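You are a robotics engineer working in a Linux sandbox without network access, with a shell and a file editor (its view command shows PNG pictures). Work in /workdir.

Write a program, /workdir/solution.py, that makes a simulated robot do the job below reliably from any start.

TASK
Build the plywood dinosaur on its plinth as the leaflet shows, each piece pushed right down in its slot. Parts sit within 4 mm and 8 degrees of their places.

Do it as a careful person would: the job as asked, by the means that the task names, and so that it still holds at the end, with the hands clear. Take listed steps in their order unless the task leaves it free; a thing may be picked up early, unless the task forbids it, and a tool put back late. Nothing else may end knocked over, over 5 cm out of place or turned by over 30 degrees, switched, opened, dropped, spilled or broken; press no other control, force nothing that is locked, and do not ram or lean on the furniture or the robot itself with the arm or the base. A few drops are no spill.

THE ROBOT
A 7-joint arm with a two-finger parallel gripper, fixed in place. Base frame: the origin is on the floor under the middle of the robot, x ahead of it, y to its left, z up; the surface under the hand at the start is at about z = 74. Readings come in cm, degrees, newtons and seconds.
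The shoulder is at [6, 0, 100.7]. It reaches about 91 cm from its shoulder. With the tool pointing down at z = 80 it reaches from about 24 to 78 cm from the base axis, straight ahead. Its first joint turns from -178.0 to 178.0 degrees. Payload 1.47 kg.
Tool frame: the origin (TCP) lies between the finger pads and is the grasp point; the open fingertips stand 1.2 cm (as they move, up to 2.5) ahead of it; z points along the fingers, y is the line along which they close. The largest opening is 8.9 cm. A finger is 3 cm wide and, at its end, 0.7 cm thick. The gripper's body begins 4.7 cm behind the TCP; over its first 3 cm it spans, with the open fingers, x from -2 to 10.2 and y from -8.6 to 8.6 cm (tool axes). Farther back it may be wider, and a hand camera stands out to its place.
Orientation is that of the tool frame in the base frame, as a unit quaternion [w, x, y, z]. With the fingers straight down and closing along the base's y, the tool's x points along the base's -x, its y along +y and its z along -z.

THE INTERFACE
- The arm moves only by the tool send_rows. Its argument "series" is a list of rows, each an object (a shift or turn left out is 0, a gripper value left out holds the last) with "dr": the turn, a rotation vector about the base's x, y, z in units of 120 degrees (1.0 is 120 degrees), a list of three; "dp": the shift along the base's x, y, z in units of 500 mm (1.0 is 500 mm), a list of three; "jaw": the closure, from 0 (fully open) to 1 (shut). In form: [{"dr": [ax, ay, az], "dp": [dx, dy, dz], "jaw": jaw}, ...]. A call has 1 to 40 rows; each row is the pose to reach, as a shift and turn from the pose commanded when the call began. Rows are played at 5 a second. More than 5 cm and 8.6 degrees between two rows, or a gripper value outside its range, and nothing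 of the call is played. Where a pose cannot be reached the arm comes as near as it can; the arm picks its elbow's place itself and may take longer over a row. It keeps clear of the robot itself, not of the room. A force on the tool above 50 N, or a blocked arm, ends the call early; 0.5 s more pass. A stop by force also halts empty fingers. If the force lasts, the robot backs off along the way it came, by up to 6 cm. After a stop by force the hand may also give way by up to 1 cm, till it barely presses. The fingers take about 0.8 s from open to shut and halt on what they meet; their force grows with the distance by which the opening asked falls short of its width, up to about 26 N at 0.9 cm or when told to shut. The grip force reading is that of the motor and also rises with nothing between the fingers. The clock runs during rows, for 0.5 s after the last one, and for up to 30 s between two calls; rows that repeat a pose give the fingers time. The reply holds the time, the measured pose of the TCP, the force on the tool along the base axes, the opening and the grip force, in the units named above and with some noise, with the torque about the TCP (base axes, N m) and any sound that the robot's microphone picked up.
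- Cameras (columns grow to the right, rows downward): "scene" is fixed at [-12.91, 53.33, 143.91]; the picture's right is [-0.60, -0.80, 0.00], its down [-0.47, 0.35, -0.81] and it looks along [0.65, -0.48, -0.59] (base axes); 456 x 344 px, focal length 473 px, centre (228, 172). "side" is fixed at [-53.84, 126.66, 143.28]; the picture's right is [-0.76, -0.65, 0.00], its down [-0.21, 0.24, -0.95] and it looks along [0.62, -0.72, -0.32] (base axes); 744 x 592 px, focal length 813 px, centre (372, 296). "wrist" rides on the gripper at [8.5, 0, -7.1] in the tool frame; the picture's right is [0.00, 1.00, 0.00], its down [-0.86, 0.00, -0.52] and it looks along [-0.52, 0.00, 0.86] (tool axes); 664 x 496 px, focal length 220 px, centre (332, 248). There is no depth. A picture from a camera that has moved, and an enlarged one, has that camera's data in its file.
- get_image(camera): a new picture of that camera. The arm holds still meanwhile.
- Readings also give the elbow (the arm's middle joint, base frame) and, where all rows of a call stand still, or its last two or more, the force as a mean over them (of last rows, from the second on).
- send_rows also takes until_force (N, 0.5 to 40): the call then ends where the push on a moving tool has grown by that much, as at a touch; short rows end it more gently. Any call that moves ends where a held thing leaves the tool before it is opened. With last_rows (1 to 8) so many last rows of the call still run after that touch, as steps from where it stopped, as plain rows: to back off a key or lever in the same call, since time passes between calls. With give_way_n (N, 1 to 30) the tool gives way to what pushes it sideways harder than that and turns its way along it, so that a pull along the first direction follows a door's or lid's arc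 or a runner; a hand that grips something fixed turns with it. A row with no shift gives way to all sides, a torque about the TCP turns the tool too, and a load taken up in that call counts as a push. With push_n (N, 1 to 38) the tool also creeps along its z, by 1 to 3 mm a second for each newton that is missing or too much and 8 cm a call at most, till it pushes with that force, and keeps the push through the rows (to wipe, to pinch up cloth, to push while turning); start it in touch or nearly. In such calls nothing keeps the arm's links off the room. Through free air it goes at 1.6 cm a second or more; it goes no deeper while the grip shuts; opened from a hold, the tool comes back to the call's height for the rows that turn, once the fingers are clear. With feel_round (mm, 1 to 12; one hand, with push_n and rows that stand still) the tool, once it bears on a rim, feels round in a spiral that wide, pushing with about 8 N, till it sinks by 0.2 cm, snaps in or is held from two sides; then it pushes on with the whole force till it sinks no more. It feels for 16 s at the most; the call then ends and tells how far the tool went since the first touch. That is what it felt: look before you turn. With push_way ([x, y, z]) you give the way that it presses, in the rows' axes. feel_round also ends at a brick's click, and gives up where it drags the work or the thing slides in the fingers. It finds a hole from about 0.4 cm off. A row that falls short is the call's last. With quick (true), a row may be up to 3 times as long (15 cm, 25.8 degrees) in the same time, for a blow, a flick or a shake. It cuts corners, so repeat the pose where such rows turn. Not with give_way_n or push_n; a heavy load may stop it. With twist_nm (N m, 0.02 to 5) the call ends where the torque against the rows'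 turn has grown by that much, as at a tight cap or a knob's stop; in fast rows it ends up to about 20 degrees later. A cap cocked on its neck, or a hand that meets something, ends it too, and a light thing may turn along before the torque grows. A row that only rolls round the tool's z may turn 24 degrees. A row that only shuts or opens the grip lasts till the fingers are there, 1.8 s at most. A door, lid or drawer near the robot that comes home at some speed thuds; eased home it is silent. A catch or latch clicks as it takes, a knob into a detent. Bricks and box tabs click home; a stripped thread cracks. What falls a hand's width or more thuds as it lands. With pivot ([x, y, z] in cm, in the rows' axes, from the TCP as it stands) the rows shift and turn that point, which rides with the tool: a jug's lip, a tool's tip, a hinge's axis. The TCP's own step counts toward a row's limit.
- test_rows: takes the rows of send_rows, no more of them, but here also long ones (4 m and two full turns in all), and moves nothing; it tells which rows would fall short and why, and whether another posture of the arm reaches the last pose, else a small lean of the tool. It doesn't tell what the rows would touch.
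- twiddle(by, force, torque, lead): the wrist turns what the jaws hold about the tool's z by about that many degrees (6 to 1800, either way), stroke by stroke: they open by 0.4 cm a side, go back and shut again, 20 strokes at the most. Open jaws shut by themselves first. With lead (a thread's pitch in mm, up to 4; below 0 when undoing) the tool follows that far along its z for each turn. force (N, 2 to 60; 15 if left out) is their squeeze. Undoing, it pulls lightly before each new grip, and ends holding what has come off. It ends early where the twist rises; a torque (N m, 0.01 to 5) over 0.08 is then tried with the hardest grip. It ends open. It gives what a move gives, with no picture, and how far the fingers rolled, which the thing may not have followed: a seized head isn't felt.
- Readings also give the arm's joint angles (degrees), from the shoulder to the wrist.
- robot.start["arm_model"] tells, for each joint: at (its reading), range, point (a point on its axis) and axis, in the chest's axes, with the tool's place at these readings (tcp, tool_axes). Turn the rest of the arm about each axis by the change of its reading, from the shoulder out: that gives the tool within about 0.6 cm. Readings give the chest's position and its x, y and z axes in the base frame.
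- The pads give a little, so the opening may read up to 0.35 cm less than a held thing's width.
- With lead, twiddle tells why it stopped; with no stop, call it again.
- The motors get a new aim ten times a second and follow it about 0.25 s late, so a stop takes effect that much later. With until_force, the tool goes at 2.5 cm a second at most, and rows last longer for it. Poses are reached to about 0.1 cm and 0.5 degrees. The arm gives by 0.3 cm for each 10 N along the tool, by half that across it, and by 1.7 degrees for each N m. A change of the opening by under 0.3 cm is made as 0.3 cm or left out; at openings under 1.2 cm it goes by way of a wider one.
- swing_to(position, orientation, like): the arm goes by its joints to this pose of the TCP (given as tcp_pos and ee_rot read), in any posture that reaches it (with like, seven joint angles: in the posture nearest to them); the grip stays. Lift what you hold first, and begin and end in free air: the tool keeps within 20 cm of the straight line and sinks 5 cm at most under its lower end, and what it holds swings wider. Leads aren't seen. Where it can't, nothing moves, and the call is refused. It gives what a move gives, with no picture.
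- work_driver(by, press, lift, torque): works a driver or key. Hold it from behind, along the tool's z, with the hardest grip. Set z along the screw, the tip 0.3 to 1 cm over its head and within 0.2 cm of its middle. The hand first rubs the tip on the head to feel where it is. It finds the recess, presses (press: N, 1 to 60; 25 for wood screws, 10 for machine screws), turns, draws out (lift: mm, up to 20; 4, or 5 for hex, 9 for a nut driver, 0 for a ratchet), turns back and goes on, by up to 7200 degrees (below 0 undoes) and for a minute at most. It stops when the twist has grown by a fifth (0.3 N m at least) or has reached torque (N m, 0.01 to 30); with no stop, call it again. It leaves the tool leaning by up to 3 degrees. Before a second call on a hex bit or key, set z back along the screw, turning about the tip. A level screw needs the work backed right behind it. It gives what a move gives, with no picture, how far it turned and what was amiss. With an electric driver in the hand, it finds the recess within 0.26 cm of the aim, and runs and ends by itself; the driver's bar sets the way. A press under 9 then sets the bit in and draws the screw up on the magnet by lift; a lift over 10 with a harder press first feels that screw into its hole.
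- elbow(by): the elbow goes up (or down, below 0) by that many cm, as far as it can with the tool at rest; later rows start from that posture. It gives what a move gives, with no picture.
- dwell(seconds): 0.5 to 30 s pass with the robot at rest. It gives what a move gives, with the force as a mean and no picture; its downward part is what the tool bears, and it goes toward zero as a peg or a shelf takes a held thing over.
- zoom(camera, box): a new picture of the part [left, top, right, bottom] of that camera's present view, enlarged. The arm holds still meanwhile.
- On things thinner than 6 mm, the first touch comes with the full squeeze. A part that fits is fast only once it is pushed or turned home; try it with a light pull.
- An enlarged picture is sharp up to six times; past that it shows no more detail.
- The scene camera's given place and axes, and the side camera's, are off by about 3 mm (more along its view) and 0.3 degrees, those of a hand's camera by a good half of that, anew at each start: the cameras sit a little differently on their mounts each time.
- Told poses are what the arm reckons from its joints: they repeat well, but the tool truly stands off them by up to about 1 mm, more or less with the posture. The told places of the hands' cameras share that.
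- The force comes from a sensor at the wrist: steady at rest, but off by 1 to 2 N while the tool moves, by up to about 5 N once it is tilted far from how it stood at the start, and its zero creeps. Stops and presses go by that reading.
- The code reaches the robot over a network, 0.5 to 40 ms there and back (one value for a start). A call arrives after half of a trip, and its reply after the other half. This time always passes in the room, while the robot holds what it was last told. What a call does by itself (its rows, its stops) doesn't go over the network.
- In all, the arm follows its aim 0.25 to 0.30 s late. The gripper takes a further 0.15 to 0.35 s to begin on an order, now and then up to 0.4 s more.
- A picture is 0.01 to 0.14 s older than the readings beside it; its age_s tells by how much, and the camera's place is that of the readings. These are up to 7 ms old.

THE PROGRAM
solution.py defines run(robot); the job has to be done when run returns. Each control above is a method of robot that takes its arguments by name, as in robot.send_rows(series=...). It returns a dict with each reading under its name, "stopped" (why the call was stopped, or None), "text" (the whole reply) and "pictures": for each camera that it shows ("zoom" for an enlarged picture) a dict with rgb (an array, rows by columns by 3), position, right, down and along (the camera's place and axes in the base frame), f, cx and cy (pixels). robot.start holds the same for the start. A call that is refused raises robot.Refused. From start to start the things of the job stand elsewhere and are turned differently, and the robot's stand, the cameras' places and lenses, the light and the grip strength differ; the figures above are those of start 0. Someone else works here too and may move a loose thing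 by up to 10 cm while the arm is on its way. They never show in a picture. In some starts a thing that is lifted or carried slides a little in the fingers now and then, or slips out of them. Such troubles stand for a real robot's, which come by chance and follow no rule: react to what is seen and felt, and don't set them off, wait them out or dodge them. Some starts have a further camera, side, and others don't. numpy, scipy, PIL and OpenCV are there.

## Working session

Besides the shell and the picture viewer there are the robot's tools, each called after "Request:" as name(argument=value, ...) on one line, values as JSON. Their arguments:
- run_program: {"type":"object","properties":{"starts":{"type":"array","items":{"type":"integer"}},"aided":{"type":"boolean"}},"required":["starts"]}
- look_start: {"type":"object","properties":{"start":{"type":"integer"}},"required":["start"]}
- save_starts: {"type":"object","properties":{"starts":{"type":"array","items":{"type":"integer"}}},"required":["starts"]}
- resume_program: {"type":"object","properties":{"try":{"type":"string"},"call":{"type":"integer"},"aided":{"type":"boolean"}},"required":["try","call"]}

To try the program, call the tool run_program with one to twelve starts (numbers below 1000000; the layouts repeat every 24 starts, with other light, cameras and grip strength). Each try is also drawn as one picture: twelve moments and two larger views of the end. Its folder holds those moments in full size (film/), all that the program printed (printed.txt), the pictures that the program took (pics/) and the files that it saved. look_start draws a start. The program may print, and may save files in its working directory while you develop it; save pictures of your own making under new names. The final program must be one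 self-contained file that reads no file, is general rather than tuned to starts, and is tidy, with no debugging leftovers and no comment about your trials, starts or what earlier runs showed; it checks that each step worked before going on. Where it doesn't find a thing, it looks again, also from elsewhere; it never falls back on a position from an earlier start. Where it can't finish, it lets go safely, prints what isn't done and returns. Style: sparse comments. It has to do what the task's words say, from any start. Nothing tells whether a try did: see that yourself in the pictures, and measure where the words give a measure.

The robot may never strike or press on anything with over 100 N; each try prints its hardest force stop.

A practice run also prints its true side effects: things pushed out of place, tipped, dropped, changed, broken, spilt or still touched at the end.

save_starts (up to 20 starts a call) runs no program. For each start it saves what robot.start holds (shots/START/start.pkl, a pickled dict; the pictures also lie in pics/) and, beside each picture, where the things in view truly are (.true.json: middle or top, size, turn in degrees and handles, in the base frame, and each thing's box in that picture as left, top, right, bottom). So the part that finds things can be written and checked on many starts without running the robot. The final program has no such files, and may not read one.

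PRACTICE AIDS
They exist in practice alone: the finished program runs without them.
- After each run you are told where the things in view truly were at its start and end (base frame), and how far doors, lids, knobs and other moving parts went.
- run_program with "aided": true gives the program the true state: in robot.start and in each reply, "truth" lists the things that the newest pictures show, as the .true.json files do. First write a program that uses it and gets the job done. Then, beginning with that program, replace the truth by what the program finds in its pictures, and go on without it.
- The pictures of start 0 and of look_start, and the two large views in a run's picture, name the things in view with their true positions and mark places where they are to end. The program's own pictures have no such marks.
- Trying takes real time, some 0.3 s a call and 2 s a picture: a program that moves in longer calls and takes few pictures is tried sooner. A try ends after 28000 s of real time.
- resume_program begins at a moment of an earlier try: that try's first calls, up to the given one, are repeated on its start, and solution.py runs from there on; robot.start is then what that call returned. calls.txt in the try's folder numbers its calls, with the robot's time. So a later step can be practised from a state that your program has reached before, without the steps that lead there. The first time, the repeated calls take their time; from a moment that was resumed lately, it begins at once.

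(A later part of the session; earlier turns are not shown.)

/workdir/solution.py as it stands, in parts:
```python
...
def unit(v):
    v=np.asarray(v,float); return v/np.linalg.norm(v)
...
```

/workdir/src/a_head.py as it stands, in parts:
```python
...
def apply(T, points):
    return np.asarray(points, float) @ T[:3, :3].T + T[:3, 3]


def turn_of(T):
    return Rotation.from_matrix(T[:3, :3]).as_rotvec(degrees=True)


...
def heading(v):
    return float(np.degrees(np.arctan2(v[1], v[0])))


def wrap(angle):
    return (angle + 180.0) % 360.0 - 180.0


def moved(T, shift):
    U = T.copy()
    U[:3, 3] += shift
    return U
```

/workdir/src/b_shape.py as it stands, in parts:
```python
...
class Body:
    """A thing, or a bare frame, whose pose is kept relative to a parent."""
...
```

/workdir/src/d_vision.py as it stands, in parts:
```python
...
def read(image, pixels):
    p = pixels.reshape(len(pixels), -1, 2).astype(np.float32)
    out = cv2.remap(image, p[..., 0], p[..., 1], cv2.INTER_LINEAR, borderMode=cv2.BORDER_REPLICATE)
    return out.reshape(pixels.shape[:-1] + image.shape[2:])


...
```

Request:
run_program(starts=[0], aided=true)

```text
start 0: the program ran to its end; ended at 25 s after 27 calls; force stops 0; side effects: none; picture: runs/009_start0/film.png
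truly, at the start (base frame, cm): dinosaur plinth middle [53.1, -3.6, 75.0], turned -111.0 degrees; narrow leg piece middle [59.4, 34.3, 78.8], turned -108.0 degrees; wide leg piece middle [55.9, 23.3, 78.8], turned -108.0 degrees; backbone piece middle [30.5, -7.4, 79.4], turned -99.0 degrees; head piece middle [34.3, 21.7, 75.7], turned -84.0 degrees; small rib piece middle [46.8, 37.7, 78.3], turned -108.0 degrees; yellow back plate middle [44.9, -28.6, 77.1], turned -86.0 degrees; yellow back plate middle [50.9, -35.7, 77.1], turned -86.0 degrees; large rib piece middle [53.1, 36.0, 79.0], turned -108.0 degrees; orange back plate middle [45.4, -36.1, 77.7], turned -86.0 degrees; orange back plate middle [50.4, -28.2, 77.7], turned -86.0 degrees; large rib piece middle [49.6, 25.0, 79.0], turned -108.0 degrees; orange back plate middle [51.4, -43.2, 77.7], turned -86.0 degrees; orange back plate middle [56.4, -35.3, 77.7], turned -86.0 degrees; small rib piece middle [43.5, 27.2, 78.3], turned -108.0 degrees; yellow back plate middle [46.0, -43.6, 77.1], turned -86.0 degrees
truly, at the end (base frame, cm): dinosaur plinth middle [53.1, -3.6, 75.0], turned -111.0 degrees; narrow leg piece middle [59.4, 34.3, 78.8], turned -108.0 degrees; wide leg piece middle [55.9, 23.3, 78.8], turned -108.0 degrees; backbone piece middle [30.5, -7.4, 79.4], turned -99.0 degrees; head piece middle [34.3, 21.7, 75.7], turned -84.0 degrees; small rib piece middle [46.8, 37.7, 78.3], turned -108.0 degrees; yellow back plate middle [44.9, -28.6, 77.1], turned -86.0 degrees; yellow back plate middle [50.9, -35.7, 77.1], turned -86.0 degrees; large rib piece middle [53.1, 36.0, 79.0], turned -108.0 degrees; orange back plate middle [45.4, -36.1, 77.7], turned -86.0 degrees; orange back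 plate middle [50.4, -28.2, 77.7], turned -86.0 degrees; large rib piece middle [49.6, 25.0, 79.0], turned -108.0 degrees; orange back plate middle [51.4, -43.2, 77.7], turned -86.0 degrees; orange back plate middle [56.4, -35.3, 77.7], turned -86.0 degrees; small rib piece middle [43.5, 27.2, 78.3], turned -108.0 degrees; yellow back plate middle [46.0, -43.6, 77.1], turned -86.0 degrees
0.0, -0.2, -0.1] 7.4
[-0.1, 0, 0] [-0.02 -0.05  2.71] [0.35 0.45 0.  ] [0.0, -0.3, -0.2] 8.6
[0, 0, -1] [-0.2  -0.09  3.35] [0.35 0.45 0.  ] [0.2, -0.2, 0.0] 9.3
[0, 0, -1] [-0.23 -0.16  4.11] [0.35 0.45 0.41] [0.1, 0.0, 0.1] 10.1
[0, 0, 4] [-0.32 -0.22  4.14] [0.35 0.45 0.41] [0.2, 0.2, -0.2] 10.8
[4, 0, 0] [-2.94 -0.16  4.06] [0.26 0.52 0.41] [-0.1, -0.1, 0.2] 11.6
[0, 4, 0] [-2.87 -3.94  4.07] [0.35 0.45 0.41] [0.2, 0.1, 0.1] 12.3
[-4, 0, 0] [-2.93 -3.92  4.08] [0.35 0.45 0.41] [0.0, 0.1, -0.1] 13.5
[0, -4, 0] [-2.9  -3.93  4.04] [0.35 0.45 0.41] [0.1, 0.1, 0.1] 14.6
clock: 18.7
tcp_pos: [39.82, -4.67, 96.72]
ee_rot: [-0.005, 0.609, 0.793, 0.001]
wrist_force: [-0.1, 0.0, 0.1]
moment: [0.0, -0.01, 0.0]
gripper_width: 0.0
finger_force: 21.7
joint angles: [-134.6, -116.0, 35.9, 130.1, 75.2, 147.5, 175.5]
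elbow: [27.99, 17.89, 91.71]
out of reach, approached as far as the arm can: row 2 (row 2: joint 2, 7 at its end (1 is at the shoulder); short by 0.4 cm and 0.0 degrees)
joints allow a turn about the tool's z of: [0.0, -360.0]
chest position: [-0.0, -0.0, 100.7]
chest axes: [[1.0, 0.0, 0.0], [0.0, 1.0, 0.0], [0.0, 0.0, 1.0]]
[39.83 -4.67 96.73] [-0.1, 0.0, 0.1]
[39.7  -4.86 96.16] [0.0, 0.0, 0.3] None
[39.57 -4.91 95.85] [0.1, 0.0, 0.1] None 22.1 clock: 22.1
tcp_pos: [39.57, -4.91, 95.85]
ee_rot: [-0.009, 0.606, 0.796, 0.001]
wrist_force: [0.1, 0.0, 0.1]
moment: [0.0, 0.01, 0.0]
gripper_width: 0.0
finger_force: 21.0
joint angles: [-133.2, -116
[39.57 -4.91 95.78] [0.3, 0.0, 0.0]
[39.67 -4.85 97.7 ] [0.1, 0.2, -0.1]
76 would fall short: row 1 (row 1: joint 2, 7 at its end (1 is at the shoulder); short by 38.7 cm and 0.0 degrees; another posture of the arm reaches the last pose)
78 would fall short: row 1 (row 1: joint 2, 7 at its end (1 is at the shoulder); short by 40.6 cm and 0.0 degrees; no clear posture reaches the last pose from here; it does with the tool turned by [3.0, -15.0, 0.0] degrees about the base axes)
79 would fall short: row 1 (row 1: joint 2, 7 at its end (1 is at the shoulder); short by 41.5 cm and 0.0 degrees; no clear posture reaches the last pose from here; it does with the tool turned by [3.0, -15.0, 0.0] degrees about the base axes)
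80 would fall short: row 1 (row 1: joint 2, 7 at its end (1 is at the shoulder); short by 42.4 cm and 0.0 degrees; no clear posture reaches the last pose from here; it does with the tool turned by [6.0, -29.0, -1.0] degrees about the base axes)
['stopped', 'text', 'would fall short', 'truth', 'pictures']
```

```bash
cd /workdir; cat > src/f_arm.py <<'EOF'
# ---------------------------------------------------------------- the arm

DOWN = pose(turn=(180, 0, 0))
ARM_LENGTH, WRIST_BACK, WRIST_ASIDE = 64.9, 24.7, 7.6


class Trouble(Exception):
    pass


def hand_pose(place, yaw, lean=(0, 0, 0)):
    """Fingers down and the camera's side toward yaw, then leant by a turn about level axes."""
    return at(*place, yaw) @ pose(turn=lean) @ DOWN


def closure(width):
    return float(np.clip(1 - width / 8.9, 0, 1))


class Arm:
    def __init__(self, robot):
        self.robot = robot
        start = robot.start
        self.shoulder = np.array(start['chest position']) + start['arm_model']['point'][0]
        self.hand = Body('hand')
        self.note(start)
        self.aim = self.pose.copy()

    @property
    def pose(self):
        return self.hand.local

    def note(self, reply):
        w, x, y, z = reply['ee_rot']
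        self.hand.local = pose(reply['tcp_pos'], Rotation.from_quat([x, y, z, w]).as_rotvec(degrees=True))
        self.width, self.joints = reply['gripper_width'], reply['joint angles']
        self.force, self.stopped, self.text = np.array(reply['wrist_force']), reply['stopped'], reply['text']

    def slack(self, T):
        """How much more the arm could stretch with the tool at T."""
        v = apply(T, [0, 0, -WRIST_BACK]) - self.shoulder
        axial = v @ T[:3, 2]
        return ARM_LENGTH - np.hypot(axial, np.sqrt(max(v @ v - axial ** 2, 0)) - WRIST_ASIDE)

    def polar(self, T):
        """Radius, bearing and height from the shoulder, the hand's roll from outward, and its lean."""
        axis = np.cross(-UP, T[:3, 2])
        lean = unit(axis) * np.degrees(np.arctan2(np.linalg.norm(axis), -T[2, 2]))
        yaw = heading((pose(turn=-lean) @ T)[:3, 0])
        v = T[:3, 3] - self.shoulder
        return np.r_[np.hypot(*v[:2]), heading(v), T[2, 3], wrap(yaw - heading(v)), apply(at(yaw=-yaw), lean)]

    def from_polar(self, p):
        place = apply(at(*self.shoulder[:2], 0, p[1]), [p[0], 0, p[2]])
        return hand_pose(place, p[1] + p[3], p[4:])

    def play(self, poses, width=None, **options):
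        """Runs through poses; tells whether it came to the last one."""
        for i in range(0, len(poses), 40):
            part = poses[i:i + 40]
            rows = [{'dp': ((T - self.aim)[:3, 3] / 50).tolist(),
                     'dr': (turn_of(T @ inv(self.aim)) / 120).tolist()} for T in part]
            if width is not None:
                rows[0]['jaw'] = closure(width)
            self.note(self.robot.send_rows(series=rows, **options))
            if self.stopped or 'out of reach' in self.text or 'push_n' in options:
                self.aim = self.pose.copy()
                return False
            self.aim = part[-1].copy()
        return True

    @staticmethod
    def between(A, B, step=4.0):
        shift, turn = (B - A)[:3, 3], turn_of(B @ inv(A))
        n = int(max(1, np.ceil(np.linalg.norm(shift) / step), np.ceil(np.linalg.norm(turn) / 8)))
        out = [pose(A[:3, 3] + shift * k / n, turn * k / n) for k in range(1, n + 1)]
        for T in out:
            T[:3, :3] = T[:3, :3] @ A[:3, :3]
        return out

    def line(self, goal, step=4.0, rest=0, width=None, **options):
        return self.play(self.between(self.aim, goal, step) + [goal] * rest, width, **options)

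    def grip(self, width):
        self.play([self.aim], width)

    def travel(self, goal, height, width=None):
        """Up to height, round the shoulder and down to goal; the wrist turns the way that its joint allows."""
        a, b = self.polar(self.aim), self.polar(goal)
        a[3] = wrap(a[3] + self.joints[6]) - self.joints[6]
        b[1] = a[1] + wrap(b[1] - a[1])
        corners = [a, a.copy(), b.copy(), b]
        for p in corners[1:3]:
            p[2] = max(p[2], height)
        path = [self.aim]
        for p, q in zip(corners, corners[1:]):
            d = np.abs(q - p)
            far = np.linalg.norm([d[0], np.radians(d[1]) * max(p[0], q[0]), d[2]])
            turn = np.linalg.norm([q[1] + q[3] - p[1] - p[3], *d[4:]])
            n = int(np.ceil(max(far / 3.8, turn / 7.8) - 1e-3))
            for k in range(1, n + 1):
                s = p + (q - p) * k / n
                while self.slack(self.from_polar(s)) < min(1.0, self.slack(goal) - 0.01):
                    s[0] -= 0.3
                path += self.between(path[-1], self.from_polar(s), 4.8)
        if not self.play(path[1:] + self.between(path[-1], goal), width):
            raise Trouble('the arm was held up on its way: %s' % (self.stopped or 'out of reach'))


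EOF
cat > devmain.py <<'EOF'
import glob
exec(''.join(open(f).read() for f in sorted(glob.glob('/workdir/src/*.py'))))
np.set_printoptions(precision=2,suppress=True,linewidth=200)
EOF
cat > main.py <<'EOF'
def run(robot):
    a=Arm(robot)
    def st(t): print(t,(a.pose-a.aim)[:3,3],turn_of(a.pose@inv(a.aim)),a.force,a.stopped or '')
    a.travel(hand_pose([42,12,90],20),104); st('travel')
    for d,h in (([0,0,0],0),([0,0,-3],0),([0,0,0],0),([.05,0,0],0),([0,.1,0],0),([-.1,0,0],2),([0,0,-1],0),([0,0,-1],2),([0,0,4],0),([4,0,0],0),([0,4,0],0),([-4,0,0],2),([0,-4,0],2)):
        a.line(moved(a.aim,d),rest=h); st(str(d))
    a.grip(0); st('grip')
    a.line(hand_pose([42,12,78],20)); st('low'); a.line(hand_pose([42,12,75],20),step=.3,until_force=5); print(a.text[:600])
    def st(t): print(t,a.pose[:3,3],a.force,a.stopped or '')
    a.play([a.aim]*3); st('rest')
    a.line(moved(a.aim,[0,0,-1.2]),step=.2,until_force=20); st('20N')
    a.play([a.aim]*3); st('rest')
    a.play([a.aim]*3,push_n=20); st('push'); print(a.text[:600])
    a.play([a.aim]*3); st('rest')
    a.line(moved(a.aim,[0,0,2]),rest=2); st('up2')
EOF
cat devmain.py main.py > solution.py
```

```text
(no output)
```

Request:
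run_program(starts=[0], aided=true)

```text
start 0: the program ran to its end; ended at 31 s after 23 calls; force stops 0; side effects: none; picture: runs/010_start0/film.png
truly, at the start (base frame, cm): dinosaur plinth middle [53.1, -3.6, 75.0], turned -111.0 degrees; narrow leg piece middle [59.4, 34.3, 78.8], turned -108.0 degrees; wide leg piece middle [55.9, 23.3, 78.8], turned -108.0 degrees; backbone piece middle [30.5, -7.4, 79.4], turned -99.0 degrees; head piece middle [34.3, 21.7, 75.7], turned -84.0 degrees; small rib piece middle [46.8, 37.7, 78.3], turned -108.0 degrees; yellow back plate middle [44.9, -28.6, 77.1], turned -86.0 degrees; yellow back plate middle [50.9, -35.7, 77.1], turned -86.0 degrees; large rib piece middle [53.1, 36.0, 79.0], turned -108.0 degrees; orange back plate middle [45.4, -36.1, 77.7], turned -86.0 degrees; orange back plate middle [50.4, -28.2, 77.7], turned -86.0 degrees; large rib piece middle [49.6, 25.0, 79.0], turned -108.0 degrees; orange back plate middle [51.4, -43.2, 77.7], turned -86.0 degrees; orange back plate middle [56.4, -35.3, 77.7], turned -86.0 degrees; small rib piece middle [43.5, 27.2, 78.3], turned -108.0 degrees; yellow back plate middle [46.0, -43.6, 77.1], turned -86.0 degrees
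truly, at the end (base frame, cm): dinosaur plinth middle [53.1, -3.6, 75.0], turned -111.0 degrees; narrow leg piece middle [59.4, 34.3, 78.8], turned -108.0 degrees; wide leg piece middle [55.9, 23.3, 78.8], turned -108.0 degrees; backbone piece middle [30.5, -7.4, 79.4], turned -99.0 degrees; head piece middle [34.3, 21.7, 75.7], turned -84.0 degrees; small rib piece middle [46.8, 37.7, 78.3], turned -108.0 degrees; yellow back plate middle [44.9, -28.6, 77.1], turned -86.0 degrees; yellow back plate middle [50.9, -35.7, 77.1], turned -86.0 degrees; large rib piece middle [53.1, 36.0, 79.0], turned -108.0 degrees; orange back plate middle [45.4, -36.1, 77.7], turned -86.0 degrees; orange back plate middle [50.4, -28.2, 77.7], turned -86.0 degrees; large rib piece middle [49.6, 25.0, 79.0], turned -108.0 degrees; orange back plate middle [51.4, -43.2, 77.7], turned -86.0 degrees; orange back plate middle [56.4, -35.3, 77.7], turned -86.0 degrees; small rib piece middle [43.5, 27.2, 78.3], turned -108.0 degrees; yellow back plate middle [46.0, -43.6, 77.1], turned -86.0 degrees
travel [-0.04 -0.01  0.01] [0.11 0.02 0.15] [-0.4 -0.3  0.5] 
[0, 0, 0] [-0.03 -0.01  0.02] [ 0.13 -0.09  0.15] [0.  0.  0.1] 
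[0, 0, -3] [ 0.   -0.06  0.02] [0.11 0.02 0.15] [-0.2 -0.2 -0.1] 
[0, 0, 0] [-0.05 -0.03  0.04] [ 0.02 -0.11  0.15] [0.1 0.1 0. ] 
[0.05, 0, 0] [-0.05  0.07  0.02] [ 0.02 -0.11  0.15] [0.  0.1 0. ] 
[0, 0.1, 0] [-0.04 -0.04  0.03] [ 0.13 -0.09  0.15] [0.1 0.1 0. ] 
[-0.1, 0, 0] [-0.02 -0.01  0.05] [ 0.02 -0.11  0.15] [ 0.1 -0.1  0.1] 
[0, 0, -1] [-0.06 -0.02 -0.05] [0.11 0.02 0.15] [-0.1 -0.2 -0.4] 
[0, 0, -1] [-0.02  0.   -0.01] [ 0.13 -0.09  0.15] [ 0.  -0.1  0.1] 
[0, 0, 4] [ 0.02 -0.03 -0.02] [ 0.17 -0.32  0.15] [0.3 0.2 0. ] 
[4, 0, 0] [ 0.    0.   -0.02] [0.09 0.13 0.15] [0.4 0.  0. ] 
[0, 4, 0] [ 0.03 -0.02  0.01] [-0.    0.    0.15] [ 0.   0.1 -0.1] 
[-4, 0, 0] [ 0.01 -0.03 -0.05] [ 0.02 -0.11  0.04] [ 0.1 -0.1  0. ] 
[0, -4, 0] [-0.07 -0.02  0.01] [ 0.13 -0.09  0.04] [ 0.3  0.  -0.1] 
grip [-0.07 -0.    0.02] [ 0.02 -0.11  0.04] [ 0.2 -0.1 -0.3] 
low [-0.04 -0.02  0.05] [0.11 0.02 0.04] [0.4 0.1 0.1] 
clock: 23.4
tcp_pos: [42.01, 12.02, 76.42]
ee_rot: [-0.001, 0.985, 0.174, 0.001]
wrist_force: [0.0, 0.1, 0.5]
moment: [0.0, 0.01, -0.01]
gripper_width: 0.0
finger_force: 21.7
joint angles: [3.6, 7.8, 14.1, 147.9, -4.5, 24.5, 1.5]
elbow: [14.89, 1.79, 129.01]
joints allow a turn about the tool's z of: [180.0, -220.0]
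chest position: [-0.0, -0.0, 100.7]
chest axes: [[1.0, 0.0, 0.0], [0.0, 1.0, 0.0], [0.0, 0.0, 1.0]]
stopped in row 7: the force on the tool changed by as much as was asked; the commanded pose now lies on the row's line, as far along as the tool got
rest [42.   12.01 76.42] [0.1 0.1 0.3] 
20N [42.02 12.02 76.42] [-1.  -0.1  3.7] stopped in row 6: the force on the tool changed by as much as was asked; the commanded pose now lies on the row's line, as far along as the tool got
rest [42.01 12.02 76.42] [0.1 0.  0.3] 
push [42.01 12.02 76.41] [-8.2 -2.7 20.7] 
clock: 28.5
tcp_pos: [42.01, 12.02, 76.41]
ee_rot: [0.0, 0.985, 0.174, 0.0]
wrist_force: [-8.2, -2.7, 20.7]
mean force: [-7.32, -2.43, 18.6]
moment: [-0.06, 0.2, -0.01]
gripper_width: 0.0
finger_force: 21.2
joint angles: [3.7, 8.0, 14.1, 147.7, -4.7, 24.6, 1.7]
elbow: [14.99, 1.89, 128.99]
joints allow a turn about the tool's z of: [180.0, -220.0]
chest position: [-0.04, -0.01, 100.7]
chest axes: [[1.0, 0.0, 0.0005], [0.0, 1.0, 0.0001], [-0.0005, -0.0001, 1.0]]
rest [42.01 12.02 76.41] [-8.3 -2.7 20.8] 
up2 [42.01 11.99 77.53] [0.  0.2 0. ]
```

```bash
cd /workdir; head -16 runs/010_start0/printed.txt
```

```text
travel [-0.04 -0.01  0.01] [0.11 0.02 0.15] [-0.4 -0.3  0.5] 
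[0, 0, 0] [-0.03 -0.01  0.02] [ 0.13 -0.09  0.15] [0.  0.  0.1] 
[0, 0, -3] [ 0.   -0.06  0.02] [0.11 0.02 0.15] [-0.2 -0.2 -0.1] 
[0, 0, 0] [-0.05 -0.03  0.04] [ 0.02 -0.11  0.15] [0.1 0.1 0. ] 
[0.05, 0, 0] [-0.05  0.07  0.02] [ 0.02 -0.11  0.15] [0.  0.1 0. ] 
[0, 0.1, 0] [-0.04 -0.04  0.03] [ 0.13 -0.09  0.15] [0.1 0.1 0. ] 
[-0.1, 0, 0] [-0.02 -0.01  0.05] [ 0.02 -0.11  0.15] [ 0.1 -0.1  0.1] 
[0, 0, -1] [-0.06 -0.02 -0.05] [0.11 0.02 0.15] [-0.1 -0.2 -0.4] 
[0, 0, -1] [-0.02  0.   -0.01] [ 0.13 -0.09  0.15] [ 0.  -0.1  0.1] 
[0, 0, 4] [ 0.02 -0.03 -0.02] [ 0.17 -0.32  0.15] [0.3 0.2 0. ] 
[4, 0, 0] [ 0.    0.   -0.02] [0.09 0.13 0.15] [0.4 0.  0. ] 
[0, 4, 0] [ 0.03 -0.02  0.01] [-0.    0.    0.15] [ 0.   0.1 -0.1] 
[-4, 0, 0] [ 0.01 -0.03 -0.05] [ 0.02 -0.11  0.04] [ 0.1 -0.1  0. ] 
[0, -4, 0] [-0.07 -0.02  0.01] [ 0.13 -0.09  0.04] [ 0.3  0.  -0.1] 
grip [-0.07 -0.    0.02] [ 0.02 -0.11  0.04] [ 0.2 -0.1 -0.3] 
low [-0.04 -0.02  0.05] [0.11 0.02 0.04] [0.4 0.1 0.1] 
```

```bash
cd /workdir && ls && wc -l src/* && cat src/a_head.py src/b_shape.py
```

```text
dev.py
devlib.py
devmain.py
fitshape.py
main.py
mont.py
pics
rect.py
rect2.py
runs
shapes0.py
shots
solution.py
src
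start0
t1.py
t2.py
tr.py
v
   63 src/a_head.py
  120 src/b_shape.py
   88 src/c_kit.py
  182 src/d_vision.py
  109 src/f_arm.py
  562 total
"""Builds the plywood dinosaur. Lengths are in cm, angles in degrees, forces in N."""
import itertools

import cv2
import numpy as np
from scipy.spatial.transform import Rotation

UP = np.array([0.0, 0.0, 1.0])


# ---------------------------------------------------------------- geometry

def unit(v):
    v = np.asarray(v, float)
    return v / (np.linalg.norm(v, axis=-1, keepdims=True) + 1e-12)


def pose(shift=(0, 0, 0), turn=(0, 0, 0)):
    T = np.eye(4)
    T[:3, :3] = Rotation.from_rotvec(np.array(turn, float), degrees=True).as_matrix()
    T[:3, 3] = shift
    return T


def at(x=0.0, y=0.0, z=0.0, yaw=0.0):
    return pose((x, y, z), (0, 0, yaw))


def inv(T):
    U = np.eye(4)
    U[:3, :3] = T[:3, :3].T
    U[:3, 3] = -T[:3, :3].T @ T[:3, 3]
    return U


def apply(T, points):
    return np.asarray(points, float) @ T[:3, :3].T + T[:3, 3]


def turn_of(T):
    return Rotation.from_matrix(T[:3, :3]).as_rotvec(degrees=True)


def offset(A, B):
    """Shift and turn that take A to B, in A's axes."""
    D = inv(A) @ B
    return np.r_[D[:3, 3], turn_of(D)]


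def heading(v):
    return float(np.degrees(np.arctan2(v[1], v[0])))


def wrap(angle):
    return (angle + 180.0) % 360.0 - 180.0


def moved(T, shift):
    U = T.copy()
    U[:3, 3] += shift
    return U


class Shape:
    """An outline in the x-z plane, extruded along y, with the mouths of slots on its top."""

    def __init__(self, outline, thick, colour=None, mouths=()):
        o = np.array(outline, float)
        if np.sum(o[:, 0] * np.roll(o[:, 1], -1) - o[:, 1] * np.roll(o[:, 0], -1)) < 0:
            o = o[::-1]
        self.outline, self.thick, self.colour = o, thick, colour
        self.low = np.array([o[:, 0].min(), -thick / 2, o[:, 1].min()])
        self.high = np.array([o[:, 0].max(), thick / 2, o[:, 1].max()])
        self.middle = (self.low + self.high) / 2
        self.corners = np.array(list(itertools.product(*zip(self.low, self.high))))
        v = np.c_[o[:, 0], np.zeros(len(o)), o[:, 1]]
        w = np.roll(v, -1, 0)
        rim = unit(np.cross(w - v, [0, -1, 0]))
        side = np.tile([0.0, 1.0, 0.0], (len(o), 1))
        half = side * thick / 2
        sharp = np.sum(rim * np.roll(rim, 1, 0), 1) < 0.9
        edges = [np.c_[v + half, w + half, rim, side, np.ones(len(o))],
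                 np.c_[v - half, w - half, rim, -side, np.ones(len(o))],
                 np.c_[v - half, v + half, rim, np.roll(rim, 1, 0), sharp]]
        for (x, y, dx, dy), (extra, deep) in itertools.product(mouths, ((0.32, 0), (0.04, 0.14))):
            c = np.array([[x + i * (dx + extra) / 2, y + j * (dy + extra) / 2, self.high[2] - deep]
                          for i, j in ((-1, -1), (1, -1), (1, 1), (-1, 1))])
            edges.append(np.c_[c, np.roll(c, -1, 0), np.tile(3 * UP, (4, 2)), np.ones(4)])
        self.edges = np.vstack(edges)
        self.rim = rim
        self.cache = {}

    def edge_points(self, step):
        """Points along all edges: place, tangent, the two faces' normals, sharpness."""
        step = 2 ** (round(2 * np.log2(max(step, 0.06))) / 2)
        if step not in self.cache:
            a, b = self.edges[:, :3], self.edges[:, 3:6]
            count = np.round(np.linalg.norm(b - a, axis=1) / step).astype(int)
            e = np.repeat(np.arange(len(a)), count)
            s = np.concatenate([(np.arange(n) + 0.5) / n for n in count if n])[:, None]
            self.cache[step] = np.c_[a[e] + s * (b - a)[e], unit(b - a)[e], self.edges[e, 6:]]
        return self.cache[step]

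    def face_points(self):
        """Points spread over all faces, with their normals."""
        if 'faces' not in self.cache:
            size = self.high - self.low
            step = np.sqrt((size[0] * size[2] + size[0] * size[1]) / 160)
            x, z = np.meshgrid(*[np.arange(self.low[i] + step / 2, self.high[i], step) for i in (0, 2)])
            flat = np.c_[x.ravel(), z.ravel()]
            flat = flat[self.contains(flat)]
            rows = [np.c_[flat[:, 0], np.full(len(flat), s * self.thick / 2), flat[:, 1],
                          np.tile([0, s, 0], (len(flat), 1))] for s in (-1, 1)]
            across = max(1, round(self.thick / step))
            for a, b, n in zip(self.outline, np.roll(self.outline, -1, 0), self.rim):
                along = round(np.linalg.norm(b - a) / step)
                for i, j in itertools.product(range(along), range(across)):
                    p = a + (b - a) * (i + 0.5) / along
                    rows.append([[p[0], ((j + 0.5) / across - 0.5) * self.thick, p[1], *n]])
            self.cache['faces'] = np.vstack(rows)
        return self.cache['faces']

    def contains(self, flat):
        a, b = self.outline, np.roll(self.outline, -1, 0)
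        x, z = flat[:, :1], flat[:, 1:]
        spans = (a[:, 1] > z) != (b[:, 1] > z)
        cut = a[:, 0] + (z - a[:, 1]) * (b - a)[:, 0] / ((b - a)[:, 1] + 1e-12)
        return np.sum(spans & (x < cut), 1) % 2 == 1

    def blocks(self, points, eye):
        """Which lines from points to the eye (own axes) pass through the shape."""
        ray = eye - points + 1e-9
        s0, s1 = (self.low - points) / ray, (self.high - points) / ray
        enter = np.maximum(np.minimum(s0, s1).max(1), 0)
        leave = np.minimum(np.maximum(s0, s1).min(1), 1)
        hit = enter < leave
        if len(self.outline) > 4 and hit.any():
            p = (points + enter[:, None] * ray)[hit][:, ::2]
            d = ((leave - enter)[:, None] * ray)[hit][:, None, ::2]
            a = self.outline[None] - p[:, None]
            e = (np.roll(self.outline, -1, 0) - self.outline)[None]
            det = d[..., 0] * e[..., 1] - d[..., 1] * e[..., 0] + 1e-15
            s = (a[..., 0] * e[..., 1] - a[..., 1] * e[..., 0]) / det
            t = (a[..., 0] * d[..., 1] - a[..., 1] * d[..., 0]) / det
            hit[hit] = np.any((s > 0) & (s < 1) & (t > 0) & (t < 1), 1) | self.contains(p + d[:, 0] / 2)
        return hit


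def mirrored(half):
    return half + [(-x, z) for x, z in half[::-1] if x]


def block(length, width, height, colour=None, mouths=()):
    """A box on the table; its lowest edges are lost in shadow and left out."""
    shape = Shape([(-length / 2, 0), (length / 2, 0), (length / 2, height), (-length / 2, height)],
                  width, colour, mouths)
    shape.edges = shape.edges[np.maximum(shape.edges[:, 2], shape.edges[:, 5]) > 0]
    return shape


class Body:
    """A thing, or a bare frame, whose pose is kept relative to a parent."""

    def __init__(self, name, shape=None, parent=None, local=None):
        self.name, self.shape, self.parent = name, shape, parent
        self.local = np.eye(4) if local is None else local

    @property
    def world(self):
        return self.local if self.parent is None else self.parent.world @ self.local

    @property
    def middle(self):
        return apply(self.world, self.shape.middle)

    def put(self, parent, world):
        self.parent = parent
        self.local = world.copy() if parent is None else inv(parent.world) @ world

    def chain(self):
        return [self] + (self.parent.chain() if self.parent else [])
```

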